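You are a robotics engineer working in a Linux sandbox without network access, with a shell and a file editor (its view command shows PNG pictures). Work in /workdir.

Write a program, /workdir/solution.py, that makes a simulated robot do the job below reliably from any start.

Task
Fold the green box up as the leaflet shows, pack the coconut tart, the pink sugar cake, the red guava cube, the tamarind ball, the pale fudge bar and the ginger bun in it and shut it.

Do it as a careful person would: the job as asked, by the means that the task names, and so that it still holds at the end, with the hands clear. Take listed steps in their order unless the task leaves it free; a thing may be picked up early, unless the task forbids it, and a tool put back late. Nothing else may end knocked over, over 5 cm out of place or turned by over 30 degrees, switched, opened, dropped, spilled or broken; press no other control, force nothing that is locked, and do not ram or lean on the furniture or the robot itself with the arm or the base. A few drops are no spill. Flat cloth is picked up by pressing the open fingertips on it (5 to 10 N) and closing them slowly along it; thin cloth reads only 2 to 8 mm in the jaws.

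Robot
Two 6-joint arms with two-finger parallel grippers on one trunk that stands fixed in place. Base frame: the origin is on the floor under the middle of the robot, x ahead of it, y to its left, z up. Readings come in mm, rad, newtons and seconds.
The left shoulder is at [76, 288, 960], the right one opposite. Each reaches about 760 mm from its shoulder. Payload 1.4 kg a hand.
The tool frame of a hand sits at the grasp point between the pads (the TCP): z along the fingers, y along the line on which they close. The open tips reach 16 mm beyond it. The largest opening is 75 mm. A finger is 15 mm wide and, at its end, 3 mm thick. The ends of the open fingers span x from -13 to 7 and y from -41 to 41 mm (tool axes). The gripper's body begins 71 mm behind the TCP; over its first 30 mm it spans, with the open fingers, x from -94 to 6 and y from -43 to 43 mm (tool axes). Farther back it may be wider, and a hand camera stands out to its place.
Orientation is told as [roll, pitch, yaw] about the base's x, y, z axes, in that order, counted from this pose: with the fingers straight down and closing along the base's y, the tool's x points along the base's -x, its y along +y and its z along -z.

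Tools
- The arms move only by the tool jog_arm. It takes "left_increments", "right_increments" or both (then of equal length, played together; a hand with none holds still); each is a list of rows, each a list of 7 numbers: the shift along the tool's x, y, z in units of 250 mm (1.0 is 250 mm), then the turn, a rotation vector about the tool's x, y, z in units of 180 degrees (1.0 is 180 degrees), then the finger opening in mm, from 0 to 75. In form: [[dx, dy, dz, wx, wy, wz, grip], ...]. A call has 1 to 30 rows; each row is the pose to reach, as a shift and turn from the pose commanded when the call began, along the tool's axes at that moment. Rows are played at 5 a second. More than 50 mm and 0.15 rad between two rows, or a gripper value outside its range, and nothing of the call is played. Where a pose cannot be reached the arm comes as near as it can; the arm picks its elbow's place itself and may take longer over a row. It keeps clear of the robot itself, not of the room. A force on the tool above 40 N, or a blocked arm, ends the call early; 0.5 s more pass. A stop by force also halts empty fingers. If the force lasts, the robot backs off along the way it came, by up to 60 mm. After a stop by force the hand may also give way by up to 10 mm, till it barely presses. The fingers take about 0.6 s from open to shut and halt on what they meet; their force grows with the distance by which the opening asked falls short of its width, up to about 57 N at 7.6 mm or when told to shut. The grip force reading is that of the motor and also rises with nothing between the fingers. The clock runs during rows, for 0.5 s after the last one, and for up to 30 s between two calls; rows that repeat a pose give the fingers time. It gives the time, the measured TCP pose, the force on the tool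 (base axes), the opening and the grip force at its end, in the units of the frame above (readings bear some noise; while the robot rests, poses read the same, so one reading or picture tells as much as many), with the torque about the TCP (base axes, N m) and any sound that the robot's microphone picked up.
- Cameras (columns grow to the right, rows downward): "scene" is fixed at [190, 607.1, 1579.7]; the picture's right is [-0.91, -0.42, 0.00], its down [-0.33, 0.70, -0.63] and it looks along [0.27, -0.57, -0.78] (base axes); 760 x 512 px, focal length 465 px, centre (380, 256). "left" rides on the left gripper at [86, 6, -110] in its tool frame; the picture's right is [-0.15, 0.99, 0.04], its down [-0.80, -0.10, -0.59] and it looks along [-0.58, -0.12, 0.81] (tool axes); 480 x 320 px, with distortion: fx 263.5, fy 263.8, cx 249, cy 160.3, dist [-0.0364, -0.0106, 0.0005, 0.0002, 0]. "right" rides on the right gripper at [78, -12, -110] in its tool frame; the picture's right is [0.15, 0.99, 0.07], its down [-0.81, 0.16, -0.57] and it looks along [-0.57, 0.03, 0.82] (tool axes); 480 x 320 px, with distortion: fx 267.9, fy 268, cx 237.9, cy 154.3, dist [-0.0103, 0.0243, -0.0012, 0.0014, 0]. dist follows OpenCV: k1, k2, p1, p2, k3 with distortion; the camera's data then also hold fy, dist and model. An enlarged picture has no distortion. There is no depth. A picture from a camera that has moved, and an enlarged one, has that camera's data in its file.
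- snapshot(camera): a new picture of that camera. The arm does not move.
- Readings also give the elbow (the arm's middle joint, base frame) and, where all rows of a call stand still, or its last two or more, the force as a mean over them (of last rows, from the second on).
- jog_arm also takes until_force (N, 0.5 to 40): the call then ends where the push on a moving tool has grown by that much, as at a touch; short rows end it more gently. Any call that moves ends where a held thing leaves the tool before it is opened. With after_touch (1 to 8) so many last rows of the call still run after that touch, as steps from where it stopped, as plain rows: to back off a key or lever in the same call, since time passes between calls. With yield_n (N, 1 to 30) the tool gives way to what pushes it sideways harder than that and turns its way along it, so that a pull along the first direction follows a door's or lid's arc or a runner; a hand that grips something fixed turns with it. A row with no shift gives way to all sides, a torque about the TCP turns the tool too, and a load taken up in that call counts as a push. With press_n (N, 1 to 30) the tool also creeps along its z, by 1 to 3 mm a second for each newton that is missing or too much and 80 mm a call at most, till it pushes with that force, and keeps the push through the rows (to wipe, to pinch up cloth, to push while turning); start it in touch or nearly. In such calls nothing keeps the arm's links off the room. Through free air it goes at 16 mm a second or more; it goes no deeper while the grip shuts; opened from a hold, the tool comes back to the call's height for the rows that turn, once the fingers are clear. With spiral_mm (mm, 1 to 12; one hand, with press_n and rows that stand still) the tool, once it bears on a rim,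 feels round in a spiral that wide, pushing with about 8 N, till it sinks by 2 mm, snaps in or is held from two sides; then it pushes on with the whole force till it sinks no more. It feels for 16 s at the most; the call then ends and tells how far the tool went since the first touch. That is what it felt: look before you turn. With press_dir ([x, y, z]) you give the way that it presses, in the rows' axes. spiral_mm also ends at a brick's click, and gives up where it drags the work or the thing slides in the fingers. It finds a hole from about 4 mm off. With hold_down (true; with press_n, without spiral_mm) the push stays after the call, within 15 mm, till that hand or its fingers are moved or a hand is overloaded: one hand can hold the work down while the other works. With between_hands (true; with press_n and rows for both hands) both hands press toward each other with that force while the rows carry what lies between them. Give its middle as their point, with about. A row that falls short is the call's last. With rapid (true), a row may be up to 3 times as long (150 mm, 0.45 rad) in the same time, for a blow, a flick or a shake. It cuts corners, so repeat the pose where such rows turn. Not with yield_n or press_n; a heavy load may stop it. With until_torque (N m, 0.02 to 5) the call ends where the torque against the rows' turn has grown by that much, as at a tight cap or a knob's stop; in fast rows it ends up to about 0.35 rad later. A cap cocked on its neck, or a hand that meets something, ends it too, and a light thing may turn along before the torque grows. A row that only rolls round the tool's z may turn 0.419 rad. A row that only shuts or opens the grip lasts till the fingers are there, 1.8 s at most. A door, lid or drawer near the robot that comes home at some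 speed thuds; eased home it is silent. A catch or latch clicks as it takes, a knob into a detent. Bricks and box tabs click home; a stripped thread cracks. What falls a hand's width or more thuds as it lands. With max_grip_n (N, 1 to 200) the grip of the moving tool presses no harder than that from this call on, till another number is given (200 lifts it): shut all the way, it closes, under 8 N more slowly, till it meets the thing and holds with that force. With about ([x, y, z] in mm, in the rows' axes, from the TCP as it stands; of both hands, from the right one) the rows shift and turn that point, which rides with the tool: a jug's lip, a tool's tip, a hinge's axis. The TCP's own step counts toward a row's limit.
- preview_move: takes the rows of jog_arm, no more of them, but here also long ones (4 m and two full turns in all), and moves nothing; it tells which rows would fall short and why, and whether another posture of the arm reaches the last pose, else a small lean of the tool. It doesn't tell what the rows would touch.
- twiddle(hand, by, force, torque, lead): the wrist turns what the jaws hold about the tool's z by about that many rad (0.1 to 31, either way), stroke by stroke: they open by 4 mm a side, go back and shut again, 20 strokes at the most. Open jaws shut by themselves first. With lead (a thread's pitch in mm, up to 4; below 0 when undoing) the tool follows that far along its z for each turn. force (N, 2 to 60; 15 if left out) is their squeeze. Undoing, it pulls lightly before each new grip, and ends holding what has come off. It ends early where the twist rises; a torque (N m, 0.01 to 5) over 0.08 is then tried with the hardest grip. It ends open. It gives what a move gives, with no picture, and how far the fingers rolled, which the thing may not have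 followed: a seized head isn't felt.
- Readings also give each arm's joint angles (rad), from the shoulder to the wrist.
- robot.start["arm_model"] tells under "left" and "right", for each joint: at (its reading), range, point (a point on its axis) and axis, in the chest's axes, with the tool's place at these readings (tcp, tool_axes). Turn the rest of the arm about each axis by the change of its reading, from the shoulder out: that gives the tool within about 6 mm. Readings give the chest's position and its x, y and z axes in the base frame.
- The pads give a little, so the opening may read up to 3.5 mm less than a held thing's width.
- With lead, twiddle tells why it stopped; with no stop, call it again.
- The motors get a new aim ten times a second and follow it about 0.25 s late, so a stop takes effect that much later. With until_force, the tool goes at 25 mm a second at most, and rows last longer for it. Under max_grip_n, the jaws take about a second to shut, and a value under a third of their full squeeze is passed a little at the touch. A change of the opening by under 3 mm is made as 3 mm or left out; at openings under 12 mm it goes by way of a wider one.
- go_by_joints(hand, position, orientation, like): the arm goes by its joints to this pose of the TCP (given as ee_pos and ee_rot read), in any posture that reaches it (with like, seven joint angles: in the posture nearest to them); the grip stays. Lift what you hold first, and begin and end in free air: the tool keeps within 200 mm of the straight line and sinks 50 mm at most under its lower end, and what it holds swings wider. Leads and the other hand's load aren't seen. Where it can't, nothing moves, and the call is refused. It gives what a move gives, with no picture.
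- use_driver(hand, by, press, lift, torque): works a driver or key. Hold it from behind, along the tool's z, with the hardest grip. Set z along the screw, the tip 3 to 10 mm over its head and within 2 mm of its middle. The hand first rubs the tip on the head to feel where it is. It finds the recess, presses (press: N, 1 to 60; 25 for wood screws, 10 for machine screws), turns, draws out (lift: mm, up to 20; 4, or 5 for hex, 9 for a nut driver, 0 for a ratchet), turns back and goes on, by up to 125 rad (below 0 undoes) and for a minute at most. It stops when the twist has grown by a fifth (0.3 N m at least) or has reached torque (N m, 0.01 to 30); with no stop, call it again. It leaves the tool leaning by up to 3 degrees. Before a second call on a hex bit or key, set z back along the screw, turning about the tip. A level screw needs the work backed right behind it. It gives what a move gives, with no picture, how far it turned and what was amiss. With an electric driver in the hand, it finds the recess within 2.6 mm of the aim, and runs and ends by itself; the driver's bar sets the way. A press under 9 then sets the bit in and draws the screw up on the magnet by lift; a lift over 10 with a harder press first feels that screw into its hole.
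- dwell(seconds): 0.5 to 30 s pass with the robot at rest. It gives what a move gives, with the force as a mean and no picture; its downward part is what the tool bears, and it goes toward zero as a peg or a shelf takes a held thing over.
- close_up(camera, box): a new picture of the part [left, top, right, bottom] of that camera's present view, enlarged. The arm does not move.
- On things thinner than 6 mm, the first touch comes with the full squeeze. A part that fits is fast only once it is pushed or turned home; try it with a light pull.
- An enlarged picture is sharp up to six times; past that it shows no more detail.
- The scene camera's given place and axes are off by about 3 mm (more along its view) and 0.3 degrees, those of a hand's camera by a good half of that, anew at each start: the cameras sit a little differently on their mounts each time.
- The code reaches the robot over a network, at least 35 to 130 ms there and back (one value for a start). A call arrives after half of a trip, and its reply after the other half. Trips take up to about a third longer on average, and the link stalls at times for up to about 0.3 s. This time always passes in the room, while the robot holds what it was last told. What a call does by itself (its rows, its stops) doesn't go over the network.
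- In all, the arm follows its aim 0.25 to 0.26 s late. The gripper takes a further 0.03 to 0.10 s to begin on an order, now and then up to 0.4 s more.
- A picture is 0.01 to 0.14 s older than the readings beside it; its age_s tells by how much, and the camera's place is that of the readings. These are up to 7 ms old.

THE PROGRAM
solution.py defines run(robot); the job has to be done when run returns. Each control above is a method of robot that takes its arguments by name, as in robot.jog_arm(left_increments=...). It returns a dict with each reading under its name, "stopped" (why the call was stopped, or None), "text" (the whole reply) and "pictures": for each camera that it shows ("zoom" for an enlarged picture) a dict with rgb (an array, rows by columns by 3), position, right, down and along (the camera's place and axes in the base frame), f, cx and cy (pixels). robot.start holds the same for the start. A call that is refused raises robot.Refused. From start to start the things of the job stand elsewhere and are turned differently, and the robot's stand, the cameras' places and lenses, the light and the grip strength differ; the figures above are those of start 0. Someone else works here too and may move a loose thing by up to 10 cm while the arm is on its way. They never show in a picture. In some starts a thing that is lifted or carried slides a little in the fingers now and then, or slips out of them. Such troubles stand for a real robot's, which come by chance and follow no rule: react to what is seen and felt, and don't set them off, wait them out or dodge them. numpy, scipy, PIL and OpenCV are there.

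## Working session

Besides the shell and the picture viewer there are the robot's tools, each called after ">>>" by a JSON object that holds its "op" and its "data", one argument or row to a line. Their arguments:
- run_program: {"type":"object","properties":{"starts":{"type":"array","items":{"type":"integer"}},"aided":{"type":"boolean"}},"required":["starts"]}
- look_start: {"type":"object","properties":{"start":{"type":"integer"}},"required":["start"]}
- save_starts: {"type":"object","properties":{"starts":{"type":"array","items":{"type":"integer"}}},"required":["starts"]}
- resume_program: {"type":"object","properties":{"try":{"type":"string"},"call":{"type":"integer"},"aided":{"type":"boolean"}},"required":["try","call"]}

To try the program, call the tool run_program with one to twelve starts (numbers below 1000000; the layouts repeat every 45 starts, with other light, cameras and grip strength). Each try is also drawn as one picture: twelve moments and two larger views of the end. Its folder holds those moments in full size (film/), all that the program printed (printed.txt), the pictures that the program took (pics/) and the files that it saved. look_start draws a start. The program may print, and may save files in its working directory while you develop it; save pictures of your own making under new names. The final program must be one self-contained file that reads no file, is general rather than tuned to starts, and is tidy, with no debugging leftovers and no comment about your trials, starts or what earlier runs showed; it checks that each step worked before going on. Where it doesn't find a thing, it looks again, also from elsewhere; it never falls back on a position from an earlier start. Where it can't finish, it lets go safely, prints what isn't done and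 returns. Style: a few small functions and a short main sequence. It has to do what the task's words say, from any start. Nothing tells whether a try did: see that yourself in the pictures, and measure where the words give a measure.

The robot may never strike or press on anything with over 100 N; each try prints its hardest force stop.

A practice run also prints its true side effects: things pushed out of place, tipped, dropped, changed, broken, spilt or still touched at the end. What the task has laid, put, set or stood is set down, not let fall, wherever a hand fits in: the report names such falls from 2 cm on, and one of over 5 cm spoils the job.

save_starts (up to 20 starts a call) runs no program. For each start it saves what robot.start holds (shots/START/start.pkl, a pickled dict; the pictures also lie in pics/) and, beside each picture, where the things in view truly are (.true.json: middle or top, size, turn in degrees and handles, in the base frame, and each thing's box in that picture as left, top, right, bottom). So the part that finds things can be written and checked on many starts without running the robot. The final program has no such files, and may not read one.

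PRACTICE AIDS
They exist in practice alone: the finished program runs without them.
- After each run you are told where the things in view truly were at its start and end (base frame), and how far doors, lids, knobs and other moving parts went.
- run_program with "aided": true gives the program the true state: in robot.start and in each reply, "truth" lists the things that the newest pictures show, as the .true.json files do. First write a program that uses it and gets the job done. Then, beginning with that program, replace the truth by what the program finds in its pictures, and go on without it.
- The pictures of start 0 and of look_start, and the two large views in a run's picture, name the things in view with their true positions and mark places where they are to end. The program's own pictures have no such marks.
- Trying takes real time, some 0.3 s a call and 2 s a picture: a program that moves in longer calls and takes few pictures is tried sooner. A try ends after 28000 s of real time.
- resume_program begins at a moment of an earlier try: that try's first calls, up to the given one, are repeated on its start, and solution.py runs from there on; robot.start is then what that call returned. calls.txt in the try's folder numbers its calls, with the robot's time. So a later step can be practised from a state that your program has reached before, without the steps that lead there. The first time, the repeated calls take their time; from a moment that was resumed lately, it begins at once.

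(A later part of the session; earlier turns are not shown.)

```bash
cd /workdir && ls && wc -l src/*.py && cat src/a_arm.py
```

```text
dev
pics
runs
shots
solution.py
src
start0
states
  259 src/a_arm.py
  205 src/b_see.py
   85 src/c_cal.py
   93 src/d_box.py
  456 src/e_fold.py
  205 src/f_pack.py
   93 src/g_shut.py
   58 src/z_main.py
 1454 total
import copy
import functools
import itertools
import re
from collections import namedtuple

import cv2
import numpy as np
from scipy import ndimage
from scipy.optimize import least_squares
from scipy.spatial.transform import Rotation

X, Y, Z = np.eye(3)
DOWN = np.diag([-1.0, 1.0, -1.0])
TIP = np.array([1.0, 0.0, 16.0])
JOINTS = [0, 1, 3, 4, 5, 6]
STIFFNESS = np.array([70, 70, 70, 30, 10, 10]) * 1000.0  # N mm per rad
FLEX = 0.1
CARD = 3.0
NEAR, FAR = -1, 1
# Points on the fingers, the gripper's body and its camera, from the fingertips.
HAND = np.array([point for part in ([(0,), (-35, 0, 35), (0, -25, -50)], [(-45,), (-40, 0, 40), (-45,)],
                                    [(-94, -45, 5), (-45, 0, 45), (-80, -115)], [(60, 100), (-20, 20), (-110, -145)])
                 for point in itertools.product(*part)])

# A place for the fingertips, with the opening, and the force that they apply
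# at `lever` mm along the closing line.
Way = namedtuple("Way", "p R grip force lever", defaults=(0 * Z, 0.0))


class Trouble(Exception):
    """A step did not go as planned."""


def turn(axis, degrees):
    return cv2.Rodrigues(np.radians(degrees) * np.asarray(axis, float))[0]


def exp(vector):
    return cv2.Rodrigues(np.asarray(vector, float))[0]


def log(R):
    return Rotation.from_matrix(R).as_rotvec()


def polar(degrees):
    return np.array([np.cos(np.radians(degrees)), np.sin(np.radians(degrees))])


def unit(vectors):
    return vectors / (np.linalg.norm(vectors, axis=-1, keepdims=True) + 1e-12)


def dot(a, b):
    return (a * b).sum(-1)


def rotated(axes, vectors):
    return np.einsum("nij,nj->ni", axes, vectors)


def camera_place(picture):
    axes = np.transpose([picture[key] for key in ("right", "down", "along")])
    return np.array(picture["position"], float), Rotation.from_matrix(axes).as_matrix()


# ---------------------------------------------------------------- the arms

class Arm:
    """One soft arm, with its joint offsets, friction and give made up for."""

    def __init__(self, robot, name, box):
        self.robot, self.name, self.box, self.other = robot, name, box, None
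        model, chest = robot.start["arm_model"][name], np.array(robot.start["chest position"])
        self.zero, self.range, self.points, self.axes = (
            np.array(model[key])[JOINTS] for key in ("at", "range", "point", "axis"))
        self.points += chest
        self.axes /= np.linalg.norm(self.axes, axis=1, keepdims=True)
        self.tool = Rotation.from_matrix(np.transpose(model["tool_axes"])).as_matrix()
        self.tip = model["tcp"] + chest + self.tool @ TIP
        eye, axes = camera_place(robot.start["pictures"][name])
        self.eye, self.eye_axes = self.tool.T @ (eye - self.tip), self.tool.T @ axes
        self.q = self.aim = self.command = self.zero
        self.offset, self.shift = np.zeros(6), np.zeros(3)
        self.lead = np.array([[-4, -25, -19, -14, -13, -13], [4, 23, 10, 15, 14, 12]]) / 1000
        self.sense, self.nudge = np.zeros((2, 6))
        self.way = Way(*self.pose(), 75)
        self.reply, self.adrift, self.taken_at, self.clicks = robot.start, False, None, 0

    def forward(self, q):
        """Fingertip place, tool axes and Jacobian at these joint angles."""
        R, shift, axes, points = np.eye(3), self.shift, [], []
        for axis, point, angle in zip(self.axes, self.points, q - self.zero):
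            axes.append(R @ axis)
            points.append(R @ point + shift)
            step = exp(axis * angle)
            shift, R = shift + R @ (point - step @ point), R @ step
        p = R @ self.tip + shift
        return p, R @ self.tool, np.vstack([np.cross(axes, p - points).T, np.transpose(axes)])

    def pose(self):
        return self.forward(self.q + self.offset)[:2]

    def solve(self, way, seed=None, margin=0.03):
        """Joint readings for a way point, or None where it is out of reach."""
        if seed is None:
            x, y, _ = way.p - 170 * way.R[:, 2] - self.points[0]
            seed = np.array([np.arctan2(y, x) * self.axes[0, 2], 0.7, 1.6, 0.5, 1.57, 0])
        q = seed
        for _ in range(40):
            p, R, J = self.forward(q + self.offset)
            error = np.r_[way.p - p, 200 * log(way.R @ R.T)]
            if np.abs(error).max() < 0.05:
                return q
            J[3:] *= 200
            step = np.linalg.solve(J.T @ J + 10 * np.eye(6), J.T @ error)
            q = np.clip(q + step * min(1, 0.4 / np.abs(step).max()), *(self.range + [margin, -margin]).T)
        return None

    def joints(self, way, seed=None):
        q = self.solve(way, seed)
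        if q is None:
            raise Trouble(f"the {self.name} hand cannot reach {np.round(way.p)}")
        return q

    def lines(self, ways, speed, count=None):
        """Joint aims, five a second, along straight lines through the way points."""
        path, a, q = [], self.way, self.aim
        for b in ways:
            twist = log(b.R @ a.R.T)
            length = max(np.linalg.norm(b.p - a.p), 150 * np.linalg.norm(twist),
                         abs(b.grip - a.grip) / 1.5, 1.5 * np.linalg.norm(b.force - a.force))
            steps = count or max(1, int(np.ceil(5 * length / speed)))
            for t in np.arange(1, steps + 1) / steps:
                p, _, grip, force, lever = (u + t * (v - u) for u, v in zip(a, b))
                way = Way(p, exp(t * twist) @ a.R, grip, force, lever)
                q = self.joints(way, q)
                path.append((q, way))
            a = b
        return path

    def go(self, *ways, speed=120, wait=0.0, **options):
        """Straight through the way points, then `wait` seconds at the last."""
        path = self.lines(ways, speed)
        self.play(path + path[-1:] * int(5 * wait), options)

    def go_both(self, mine, others, steps):
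        """Both hands in step, with so many rows for each pair of way points."""
        self.play(self.lines(mine, 0, steps), {}, self.other.lines(others, 0, steps))

    def swing(self, way):
        """Through free air by the joints, and over the box if that is in the way."""
        if self.adrift:
            self.rejoin()
        routes = []
        for lift in 0, 45, 90, 140:
            level = min(self.way.p[2], way.p[2]) + lift
            ends = [self.solve(end._replace(p=np.maximum(end.p, [-np.inf, -np.inf, level]))) for end in (self.way, way)]
            corners = [self.aim] + [q for q in ends if lift and q is not None] + [self.joints(way)]
            route = np.vstack([np.linspace(a, b, int(np.abs(b - a).max() / 0.022) + 2)[1:]
                               for a, b in zip(corners, corners[1:])])
            touches = self.box.touches(np.vstack([p + HAND @ R.T for p, R, _ in map(self.forward, route + self.offset)]))
            routes.append((touches, lift, route[::-5][::-1]))
            if not touches:
                break
        self.play([(q, way) for q in min(routes)[2]], {})

    def settle(self, way, tolerance=2.0):
        """Go to a free way point and nudge the joints until the readings agree with it."""
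        before = self.q
        self.go(way, speed=70, wait=0.4)
        for j in np.flatnonzero((self.q - before) * self.sense > 0.01):
            side = int(self.sense[j] > 0)
            self.lead[side, j] += np.clip(self.command[j] - self.q[j] - self.lead[side, j], -0.015, 0.015) / 4
        for _ in range(4):
            if np.linalg.norm(self.pose()[0] - way.p) < tolerance:
                return
            miss = np.where(np.abs(self.aim - self.q) > 0.003, self.aim - self.q, 0)
            self.nudge = np.where(miss * self.sense < 0, 0, self.nudge + np.clip(0.8 * miss, -0.015, 0.015))
            self.sense = np.where(miss, np.sign(miss), self.sense)
            self.go(way, wait=0.2)

    def commands(self, path):
        """Joint commands that lead the aims by friction and load."""
        commands, last = [], self.motor if self.way.force.any() else self.q
        previous = self.command
        for q, way in path:
            _, R, J = self.forward(q + self.offset)
            give = J.T @ np.r_[way.force, np.cross(way.lever * R[:, 1], way.force)] / STIFFNESS
            motor = q + FLEX * give
            self.nudge = self.nudge * np.exp(-np.abs(motor - last) / 0.03)
            self.sense, last = np.clip(self.sense + (motor - last) / 0.0012, -1, 1), motor
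            lead = self.lead.mean(0) + self.sense * (self.lead[1] - self.lead[0]) / 2
            command = np.clip(motor + give + lead + self.nudge, *(self.range + [0.01, -0.01]).T)
            step = J @ (command - previous)
            count = int(max(np.linalg.norm(step[:3]) / 44, np.linalg.norm(step[3:]) / 0.14)) + 1
            commands += [(c, way.grip) for c in np.linspace(previous, command, count + 1)[1:]]
            previous = command
        (self.aim, self.way), self.motor = path[-1], last
        return commands

    def rows(self, commands):
        p0, R0, _ = self.forward(self.command)
        rows = []
        for self.command, grip in commands:
            p, R, _ = self.forward(self.command)
            shift = R0.T @ (p - R @ TIP - p0) + TIP
            rows.append(np.r_[shift / 250, log(R0.T @ R) / np.pi, np.clip(grip, 0, 75)].tolist())
        return rows

    def play(self, path, options, others=None):
        plans = {arm: arm.commands(aims) for arm, aims in ((self, path), (self.other, others)) if aims}
        length = max(map(len, plans.values()))
        for i in range(0, length, 30):
            rows = {arm.name + "_increments": arm.rows((plan + plan[-1:] * length)[i:min(i + 30, length)])
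                    for arm, plan in plans.items()}
            reply = self.robot.jog_arm(**rows, **options)
            self.read(reply)
            short = re.search(".*out of reach.*", reply["text"])
            if reply["stopped"] or short:
                others = others or [(self.other.aim, self.other.way)]
                self.lose_track()
                self.other.lose_track()
                snap = re.search(r"row (\d+).*left the tool", reply["stopped"] or "")
                if self.taken_at or not snap:
                    raise Trouble(reply["stopped"] or short[0])
                done = min(i + int(snap[1]), length - 1) / length  # card that snaps over is no reason to stop
                return self.play(path[int(done * len(path)):], options, others[int(done * len(others)):])

    def read(self, reply):
        self.clicks += reply["text"].partition("heard:")[2].partition("\n")[0].count("click")
        for arm in (self, self.other):
            arm.reply, arm.q = reply, np.array(reply[arm.name + "_joint angles"])[JOINTS]

    def lose_track(self):
        self.aim = self.command = self.q
        self.way, self.adrift = Way(*self.pose(), self.way.grip), True

    def rejoin(self):
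        """Set the robot's own commanded pose anew, after a move that was cut short."""
        p, R, _ = self.forward(self.command)
        self.read(self.robot.go_by_joints(hand=self.name, position=(p - R @ TIP - self.shift).tolist(),
                                          orientation=Rotation.from_matrix(R @ DOWN).as_euler("xyz").tolist()))
        self.adrift = False

    def grip(self, opening, force=200, wait=0.6):
        self.go(self.way._replace(grip=opening), speed=999, wait=wait, max_grip_n=force)

    def step(self, vector, speed=120):
        self.go(self.way._replace(p=self.way.p + vector, force=0 * Z), speed=speed)

    @property
    def width(self):
        return self.reply[self.name + "_gripper_width"]

    @property
    def squeeze(self):
        return self.reply[self.name + "_grasp_force"]
```

```bash
cd /workdir && cat src/b_see.py
```

```text
# ---------------------------------------------------------------- seeing the box

class Place(namedtuple("Place", "origin yaw")):
    """Where the box is: the table under the middle of its base, with y toward the lid."""

    @property
    def R(self):
        return turn(Z, self.yaw)

    def at(self, x, y, z=0.0):
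        return self.origin + self.R @ [x, y, z]

    def moved(self, x, y, yaw=0.0):
        return Place(np.array([x, y, self.origin[2]]), yaw)

    def toward(self, goal, share):
        """Part of the way to another place, turning about the middle of the flat blank."""
        yaw = self.yaw + share * (goal.yaw - self.yaw)
        return Place((1 - share) * self.at(*MIDDLE) + share * goal.at(*MIDDLE) - turn(Z, yaw) @ MIDDLE, yaw)


Panel = namedtuple("Panel", "parent hinge out outline")


def blank():
    """The panels of the flat box, each with the crease by which it hangs on its parent."""
    def mirrored(*half):
        return np.array(half + tuple((-x, y) for x, y in half[::-1]))
    panels = {
        "base": Panel(None, 81.5 * Y, -Y, mirrored((106.5, -81.5), (106.5, 81.5))),
        "front": Panel("base", -81.5 * Y, -Y, mirrored((106.5, -124), (106.5, -81.5))),
        "top": Panel("front", -124 * Y, -Y, mirrored((102.6, -131.3), (103, -124))),
        "inner": Panel("top", -131.3 * Y, -Y, mirrored(
            (40.7, -171.8), (42.5, -174.7), (73.5, -174.7), (75.3, -171.8), (100, -171.8), (102.6, -131.3))),
        "back": Panel(None, 81.5 * Y, Y, mirrored((106.2, 81.5), (106.2, 125))),
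        "lid": Panel("back", 125 * Y, Y, mirrored((102, 125), (102, 277.5))),
        "flap": Panel("lid", 277.5 * Y, Y, mirrored((97, 277.5), (85.2, 312.3)))}
    for side, which in (NEAR, "near "), (FAR, "far "):
        for name, parent, hinge, out, *outline in (
                ("side", "base", 106.5, side * X, (106.5, -78.5), (149, -78.5), (149, 78.5), (106.5, 78.5)),
                ("front ear", which + "side", 78.5, -Y,
                 (109.3, -78.5), (109.3, -133.3), (137.2, -133.3), (147.2, -113.5), (147.2, -78.5)),
                ("back ear", which + "side", 78.5, Y,
                 (109.3, 78.5), (147.2, 78.5), (147.2, 109.5), (137.2, 129.2), (109.3, 129.2)),
                ("wing", "lid", 102, side * X,
                 (102, 131.8), (113, 136), (124, 148.5), (136.6, 169.7), (136.6, 257.7), (102, 271.3))):
            panels[which + name] = Panel(parent, hinge * out, out, np.array(outline[::side]) * [side, 1])
    return panels


PANELS = blank()
MIDDLE = 70 * Y
INDEX = {name: i for i, name in enumerate(PANELS)}
CHART = np.full((1200, 1200), -1, np.int16)
for _name, _panel in PANELS.items():
    cv2.fillPoly(CHART, [np.int32(np.round(2 * _panel.outline + 400))], INDEX[_name])


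def panel_at(points):
    column, row = np.clip(2 * points[..., :2] + 400.5, 0, 1199).astype(int).T
    return CHART[row, column].T


def rim_points():
    """Points around all panels, once for each face: panel, face, place, outward direction, whether cut."""
    found = []
    for i, panel in enumerate(PANELS.values()):
        corners = np.pad(panel.outline, ((0, 0), (0, 1)))
        for a, b in zip(corners, np.roll(corners, -1, 0)):
            count = int(np.linalg.norm(b - a) / 7)
            found += [(i, face, a + (b - a) * (k + 0.5) / count, np.cross(unit(b - a), Z))
                      for k in range(count) for face in (-1, 1)]
    owner, face, points, out = map(np.array, zip(*found))
    return owner, face, points, out, panel_at(points + 1.4 * out) < 0


OWNER, FACE, RIM, OUTWARD, CUT = rim_points()


def frames(state):
    """Axes and origins that take each panel from the flat blank to the room."""
    placed = {None: (turn(Z, state[3]), state[:3] + CARD / 2 * Z)}
    for (name, panel), angle in zip(PANELS.items(), state[4:]):
        R, origin = placed[panel.parent]
        folded = R @ turn([panel.out[1], -panel.out[0], 0], angle)
        placed[name] = folded, origin + (R - folded) @ panel.hinge
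    return map(np.array, zip(*(placed[name] for name in PANELS)))


class View:
    """A picture without distortion or colour cast, and the place of its camera."""

    def __init__(self, picture):
        self.K = np.array([[picture["f"], 0, picture["cx"] - 0.5],
                           [0, picture.get("fy") or picture["f"], picture["cy"] - 0.5], [0, 0, 1]])
        self.p, self.R = camera_place(picture)
        rgb = cv2.undistort(np.float32(picture["rgb"]) + 3, self.K, picture.get("dist"))
        self.clear = cv2.erode(np.uint8(rgb[..., 0] > 2), np.ones((5, 5)), borderValue=0)
        rgb = cv2.GaussianBlur(np.maximum(rgb, 1), (0, 0), 0.8)
        self.rgb = rgb / np.median(rgb[rgb.min(2) > 0.85 * np.percentile(rgb.min(2), 97)], axis=0)
        red, green, blue = np.moveaxis(self.rgb, 2, 0)
        self.greenness = green - (red + blue) / 2
        self.green = np.uint8(green > np.maximum(1.22 * red, 1.08 * blue))

    def project(self, points, shake=np.zeros(6)):
        seen = (points - self.p - shake[:3]) @ exp(shake[3:] / 200) @ self.R @ self.K.T
        return seen[..., :2] / np.maximum(seen[..., 2:], 1)

    def on_level(self, pixels, height):
        rays = np.insert(pixels, 2, 1, axis=-1) @ np.linalg.inv(self.K).T @ self.R.T
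        return self.p + rays * (height - self.p[2]) / np.minimum(rays[..., 2:], -1e-3)


def sample(image, pixels, order=0):
    return ndimage.map_coordinates(image, [pixels[..., 1], pixels[..., 0]], order=order)


def borders(view, state):
    """Where the green should end in this view: panels, points on them, and the way out of the green."""
    axes, origins = frames(state)
    R, eyes = axes[OWNER], np.einsum("pji,pj->pi", axes, view.p - origins)[:, None]

    def depth(points):
        rays = unit(points - view.p) @ axes
        far = -eyes[..., 2] / (rays[..., 2] + 1e-9)
        hit = (far > 0) & (panel_at(eyes + far[..., None] * rays) == np.arange(len(axes))[:, None])
        return np.where(hit, far, np.inf).min(0)

    points, out, normal = rotated(R, RIM) + origins[OWNER], rotated(R, OUTWARD), R[:, :, 2] * FACE[:, None]
    distance, eye = np.linalg.norm(view.p - points, axis=1), unit(view.p - points)
    pixel = distance / view.K[0, 0]
    aside = unit(np.cross(np.cross(out, normal), eye))
    aside *= np.sign(dot(aside, normal))[:, None]
    points = points + CARD / 2 * np.where(CUT[:, None], normal, aside)
    beyond, across = (np.isfinite(depth(points + way * (2.5 + 2 * pixel[:, None]) * aside)) for way in (1, -1))
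    flutes_show = CARD * dot(out, eye) > np.maximum(pixel, 1)
    usable = np.where(CUT, np.where(flutes_show, beyond, (beyond != across) & (dot(normal, eye) > 0)),
                      across & ~beyond)
    pixels = view.project(points)
    usable &= (depth(points) > distance - 6) & (sample(view.clear, pixels) > 0)
    leaving = unit(((aside * np.where(beyond, -1, 1)[:, None]) @ view.R)[:, :2])
    local = np.einsum("nji,nj->ni", R, points - origins[OWNER])
    return OWNER[usable], local[usable], pixels[usable], leaving[usable]


def edges(view, pixels, leaving, reach):
    """How far along each line the green ends, and whether it does."""
    steps = np.arange(-reach - 4, reach + 4.1, 0.25)
    lines = pixels[:, None] + steps[:, None] * leaving[:, None]
    level = sample(view.greenness, lines, 1)
    drop = -4 * ndimage.gaussian_filter1d(level, 2, axis=1, order=1)[:, 12:-12]
    fair = (sample(view.green, lines[:, :-24]) & sample(view.clear, lines[:, 24:])) > 0
    fair &= (drop > 0.1 * level[:, :-24]) & (drop >= np.roll(drop, 1, 1)) & (drop >= np.roll(drop, -1, 1))
    merit = fair * drop * np.maximum(0, 1 - (steps[12:-12] / (reach + 0.9)) ** 2)
    return steps[12:-12][merit.argmax(1)], merit.max(1, initial=0) > 0.004


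Fit = namedtuple("Fit", "state shake weight support")


def fit(view, state, spread, unrest=4.0, reach=22):
    """Fit the box, and the camera's place a little, to the edges in a view."""
    spread = np.r_[spread, [unrest] * 6]
    free, start = np.flatnonzero(spread), np.r_[state, np.zeros(6)]
    values = start.copy()
    for reach in np.r_[np.geomspace(reach, 3, 9), 3, 3]:
        moved = copy.copy(view)
        moved.p, moved.R = view.p + values[-6:-3], exp(values[-3:] / 200) @ view.R
        owner, local, pixels, leaving = borders(moved, values[:-6])
        miss, found = edges(view, pixels, leaving, reach)

        def shift(values):
            axes, origins = frames(values[:-6])
            return dot(view.project(rotated(axes[owner], local) + origins[owner], values[-6:]) - pixels, leaving)

        slopes = np.transpose([shift(values + 0.01 * step) / 0.01 for step in np.eye(len(values))[free]])
        step, noise = np.zeros(len(free)), reach / 4
        doubt = spread[free] ** 2 + (free < 4) * 2 * (values - start)[free] ** 2
        for _ in range(4):
            trusted = slopes.T * found / (noise ** 2 + (miss - slopes @ step) ** 2) / 4
            weight = trusted @ slopes + np.diag(1 / doubt)
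            step = np.linalg.solve(weight, trusted @ miss + (start - values)[free] / doubt)
        values[free] += step
    agree = found & (np.abs(miss) < 1.6)
    return Fit(values[:-6], values[-6:], weight[-6:, -6:], agree.sum() / (len(agree) + 10))


def search(view, state, turns):
    """Slide the box's shape over the whole table, and fit it where it covers the most green."""
    corner, cell = np.array([0, -500]), 4
    grid = np.moveaxis(np.mgrid[:230, :330], 0, -1) * cell + corner
    pixels = view.project(np.insert(np.float64(grid), 2, state[2], axis=2))
    chart = np.float32((2.0 * sample(view.green, pixels) - 1) * sample(view.clear, pixels))
    tries = []
    for yaw in state[3] + turns:
        shape = np.zeros((170, 170), np.float32)
        for R, origin, panel in zip(*frames(np.r_[state[:3], yaw, state[4:]]), PANELS.values()):
            shadow = view.on_level(view.project(panel.outline @ R[:, :2].T + origin), state[2])
            cv2.fillPoly(shape, [np.int32((shadow - state[:3])[:, 1::-1] / cell + 85.5)], 1)
        scores = cv2.filter2D(chart, -1, 2 * shape - cv2.dilate(shape, np.ones((11, 11))))
        best = np.unravel_index(scores.argmax(), scores.shape)
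        tries.append((scores.max(), *grid[best], state[2], yaw))
    return np.r_[max(tries)[1:], state[4:]]
```

```bash
cd /workdir && cat src/c_cal.py src/d_box.py
```

```text
def scene_view(robot):
    return View(robot.snapshot(camera="scene")["pictures"]["scene"])


def hand_view(arm):
    """A picture from the hand's camera, with the hand itself masked."""
    view = View(arm.robot.snapshot(camera=arm.name)["pictures"][arm.name])
    p, R = arm.pose()
    view.p, view.R = p + R @ arm.eye, R @ arm.eye_axes
    for side in -1, 1:
        finger = (FINGER + arm.width / 2 * Y) * [1, side, 1]
        cv2.fillConvexPoly(view.clear, cv2.convexHull(np.int32(view.project(p + finger @ R.T))), 0)
    view.clear[int(0.81 * len(view.clear)):] = 0
    return view


FINGER = np.array([(8, -3, 3), (8, 6, 3), (-8, -3, 3), (10, -3, -71), (10, 28, -62), (-91, 30, -60), (-91, -4, -60)])


def upright(camera):
    """Tool axes with the fingers straight down and the hand's camera on this side."""
    return np.column_stack([camera, np.cross(camera, Z), -Z])


def heading(degrees):
    return np.r_[polar(degrees), 0]


def gaze(arm, target, eye, camera, grip=75):
    """The way point that shows the target above the fingertips, seen from `eye`."""
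    level = upright(camera)
    now, wanted = level @ unit([-0.36, 0, 0.93]), unit(target - eye)
    R = exp(unit(np.cross(now, wanted)) * np.arccos(now @ wanted)) @ level
    return Way(eye - R @ arm.eye, R, grip)


def rest(arm, swivel=0.0):
    """Draw the arm back above its base, turned away from the other one by `swivel` rad."""
    q = [swivel * np.sign(arm.points[0, 1] * arm.axes[0, 2]), 0, 1.75, 1.25, 1.57, 0]
    arm.swing(Way(*arm.forward(q + arm.offset)[:2], arm.way.grip))


def viewpoints(arm, place, low, high):
    """Hand poses of all sorts, within the given corners, that show the flat box."""
    dice = np.random.default_rng(0)
    for _ in range(3000):
        eye = dice.uniform(low, high) + place.origin * Z
        target = place.at(*dice.uniform([-80, -120], [80, 220]))
        way = gaze(arm, target, eye, heading(dice.uniform(0, 360)))
        sight = target - eye
        if (way.p[2] > place.origin[2] + 80 and 270 < way.p[0] < 500 and way.R[2, 2] < -0.6
                and 180 < np.linalg.norm(sight) < -1.7 * sight[2] and (way.p - 180 * way.R[:, 2])[0] > 210
                and arm.solve(way, margin=0.15) is not None):
            yield way


def calibrate(arm, state, ways):
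    """Find the joints' offsets, and how the arm's base and camera sit, from views of the flat box."""
    spread = np.r_[0.01, 0.015, 0.015, 0.06, 0.02, 0.06, 15, 8, 5, [2.5] * 3, [0.003] * 3]
    eye, eye_axes, errors, sights = arm.eye, arm.eye_axes, 0 * spread, []

    def misses(errors):
        arm.offset, arm.shift, slid, twist = np.split(errors * spread, [6, 9, 12])
        arm.eye, arm.eye_axes = eye + slid, exp(twist) @ eye_axes
        found = [errors]
        for q, seen_p, seen_R, weight in sights:
            p, R, _ = arm.forward(q + arm.offset)
            miss = np.r_[seen_p - p - R @ arm.eye, 200 * log(seen_R @ (R @ arm.eye_axes).T)]
            found.append(2 * np.arcsinh(weight @ miss / 2))
        return np.concatenate(found)

    for way in itertools.islice(ways, 30):
        arm.swing(way)
        view = hand_view(arm)
        seen = fit(view, state, 0 * state, unrest=30, reach=70 if len(sights) < 3 else 25)
        if seen.support > 0.68:
            weight = np.linalg.cholesky(np.linalg.inv(np.linalg.inv(seen.weight) / 2 + 0.6 * np.eye(6))).T
            sights.append((arm.q, view.p + seen.shake[:3], exp(seen.shake[3:] / 200) @ view.R, weight))
            errors = least_squares(misses, errors, max_nfev=4).x
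            misses(errors)
        if len(sights) == 16:
            return
    raise Trouble(f"the {arm.name} camera does not see the box well enough")


class Box:
    """What is known of the box: its place, and the angle of each crease."""

    def __init__(self, robot):
        self.robot, self.state = robot, np.r_[400, 0, 740, 0, np.zeros(len(PANELS))]
        self.seen = self.state.copy()

    def __getitem__(self, name):
        return self.state[4 + INDEX[name]]

    def __setitem__(self, name, angle):
        self.state[4 + INDEX[name]] = angle

    @property
    def place(self):
        return Place(self.state[:3].copy(), (self.state[3] + 160) % 360 - 160)

    @place.setter
    def place(self, place):
        self.state[:4] = *place.origin, place.yaw

    def touches(self, points):
        """How many of the points come near a panel."""
        axes, origins = frames(self.state)
        local = (points - origins[:, None]) @ axes
        return np.sum((np.abs(local[..., 2]) < 12) & (panel_at(local) == np.arange(len(axes))[:, None]))

    def find_flat(self):
        """Find the flat box, and the table's height, with the fixed camera."""
        view = scene_view(self.robot)
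        rough = search(view, self.state, np.arange(0, 360, 4))
        seen = fit(view, rough, np.r_[30, 30, 20, 10, np.zeros(len(PANELS))], unrest=0.001, reach=10)
        if seen.support < 0.45:
            raise Trouble("the box is not to be seen")
        self.state = seen.state

    def look(self, view, *moved):
        """Measure the box in a view. The creases named may have moved less than intended."""
        loose = np.r_[[False] * 4, [name in moved for name in PANELS]]
        spread = np.where(loose, 12, np.r_[10, 10, 0, 4, 0.3 + 1.5 * (np.abs(self.state[4:]) > 5)])
        guesses = [self.state + share * loose * (self.seen - self.state) for share in (0, 0.5, 1)[:1 + 2 * len(moved)]]

        def merit(guess):
            seen = fit(view, guess, spread)
            strayed = np.linalg.norm((seen.state - guess) / np.maximum(spread, 1))
            return seen.support - 0.04 * min(strayed, 5) - 0.015 * (guess != self.state).any(), seen.state.tolist()

        best = max(map(merit, guesses))
        if best[0] < 0.45:
            best = max(best, *(merit(search(view, guess, np.arange(-40, 41, 5))) for guess in guesses[::2]))
        if best[0] < 0.35:
            raise Trouble("the box does not look as it should")
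        self.state, self.seen = np.array(best[1]), np.array(best[1])


def survey(arm, box, spot, *moved, slant=20, side=180):
    """Measure the box from above a spot on it, with the camera as nearly as may be on the given side."""
    axes, origins = frames(box.state)
    target = box.place.at(*spot)
    distance = max(290, (rotated(axes[OWNER], RIM) + origins[OWNER] - target)[:, 2].max() + 175)
    sides = box.place.yaw + side + np.array([0, -30, 30, -60, 60, -90, 90])
    ways = (gaze(arm, target + 25 * heading(side), target + distance * turn(heading(side + 90), slant + more) @ Z,
                 heading(side)) for side in sides for more in (0, -10, 10, -20, 20))
    arm.swing(first(arm, (way for way in ways if (way.p - 180 * way.R[:, 2])[0] > 210)))
    view = hand_view(arm)
    box.look(view, *moved)
    return view


def first(arm, ways):
    """The first of the way points that is well within reach."""
    for way in ways:
        if arm.solve(way, margin=0.08) is not None:
            return way
    raise Trouble(f"the {arm.name} hand cannot reach its work")


def get_bearings(left, right, box):
    """Find the flat box and calibrate both arms on it."""
    rest(right, 0.6)
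    rest(left, -1.3)
    box.find_flat()
    before = box.place
    rest(left, 1.2)
    for arm, low, high, swivel in (right, -300, 220, 0.6), (left, 0, 480, -1.3):
        calibrate(arm, box.state, viewpoints(arm, before, [220, low, 170], [520, high, 330]))
        rest(arm, swivel)
    check = Box(box.robot)
    check.find_flat()
    if np.linalg.norm(check.place.at(*MIDDLE) - before.at(*MIDDLE)) > 6:
        raise Trouble("the box was moved meanwhile")
```

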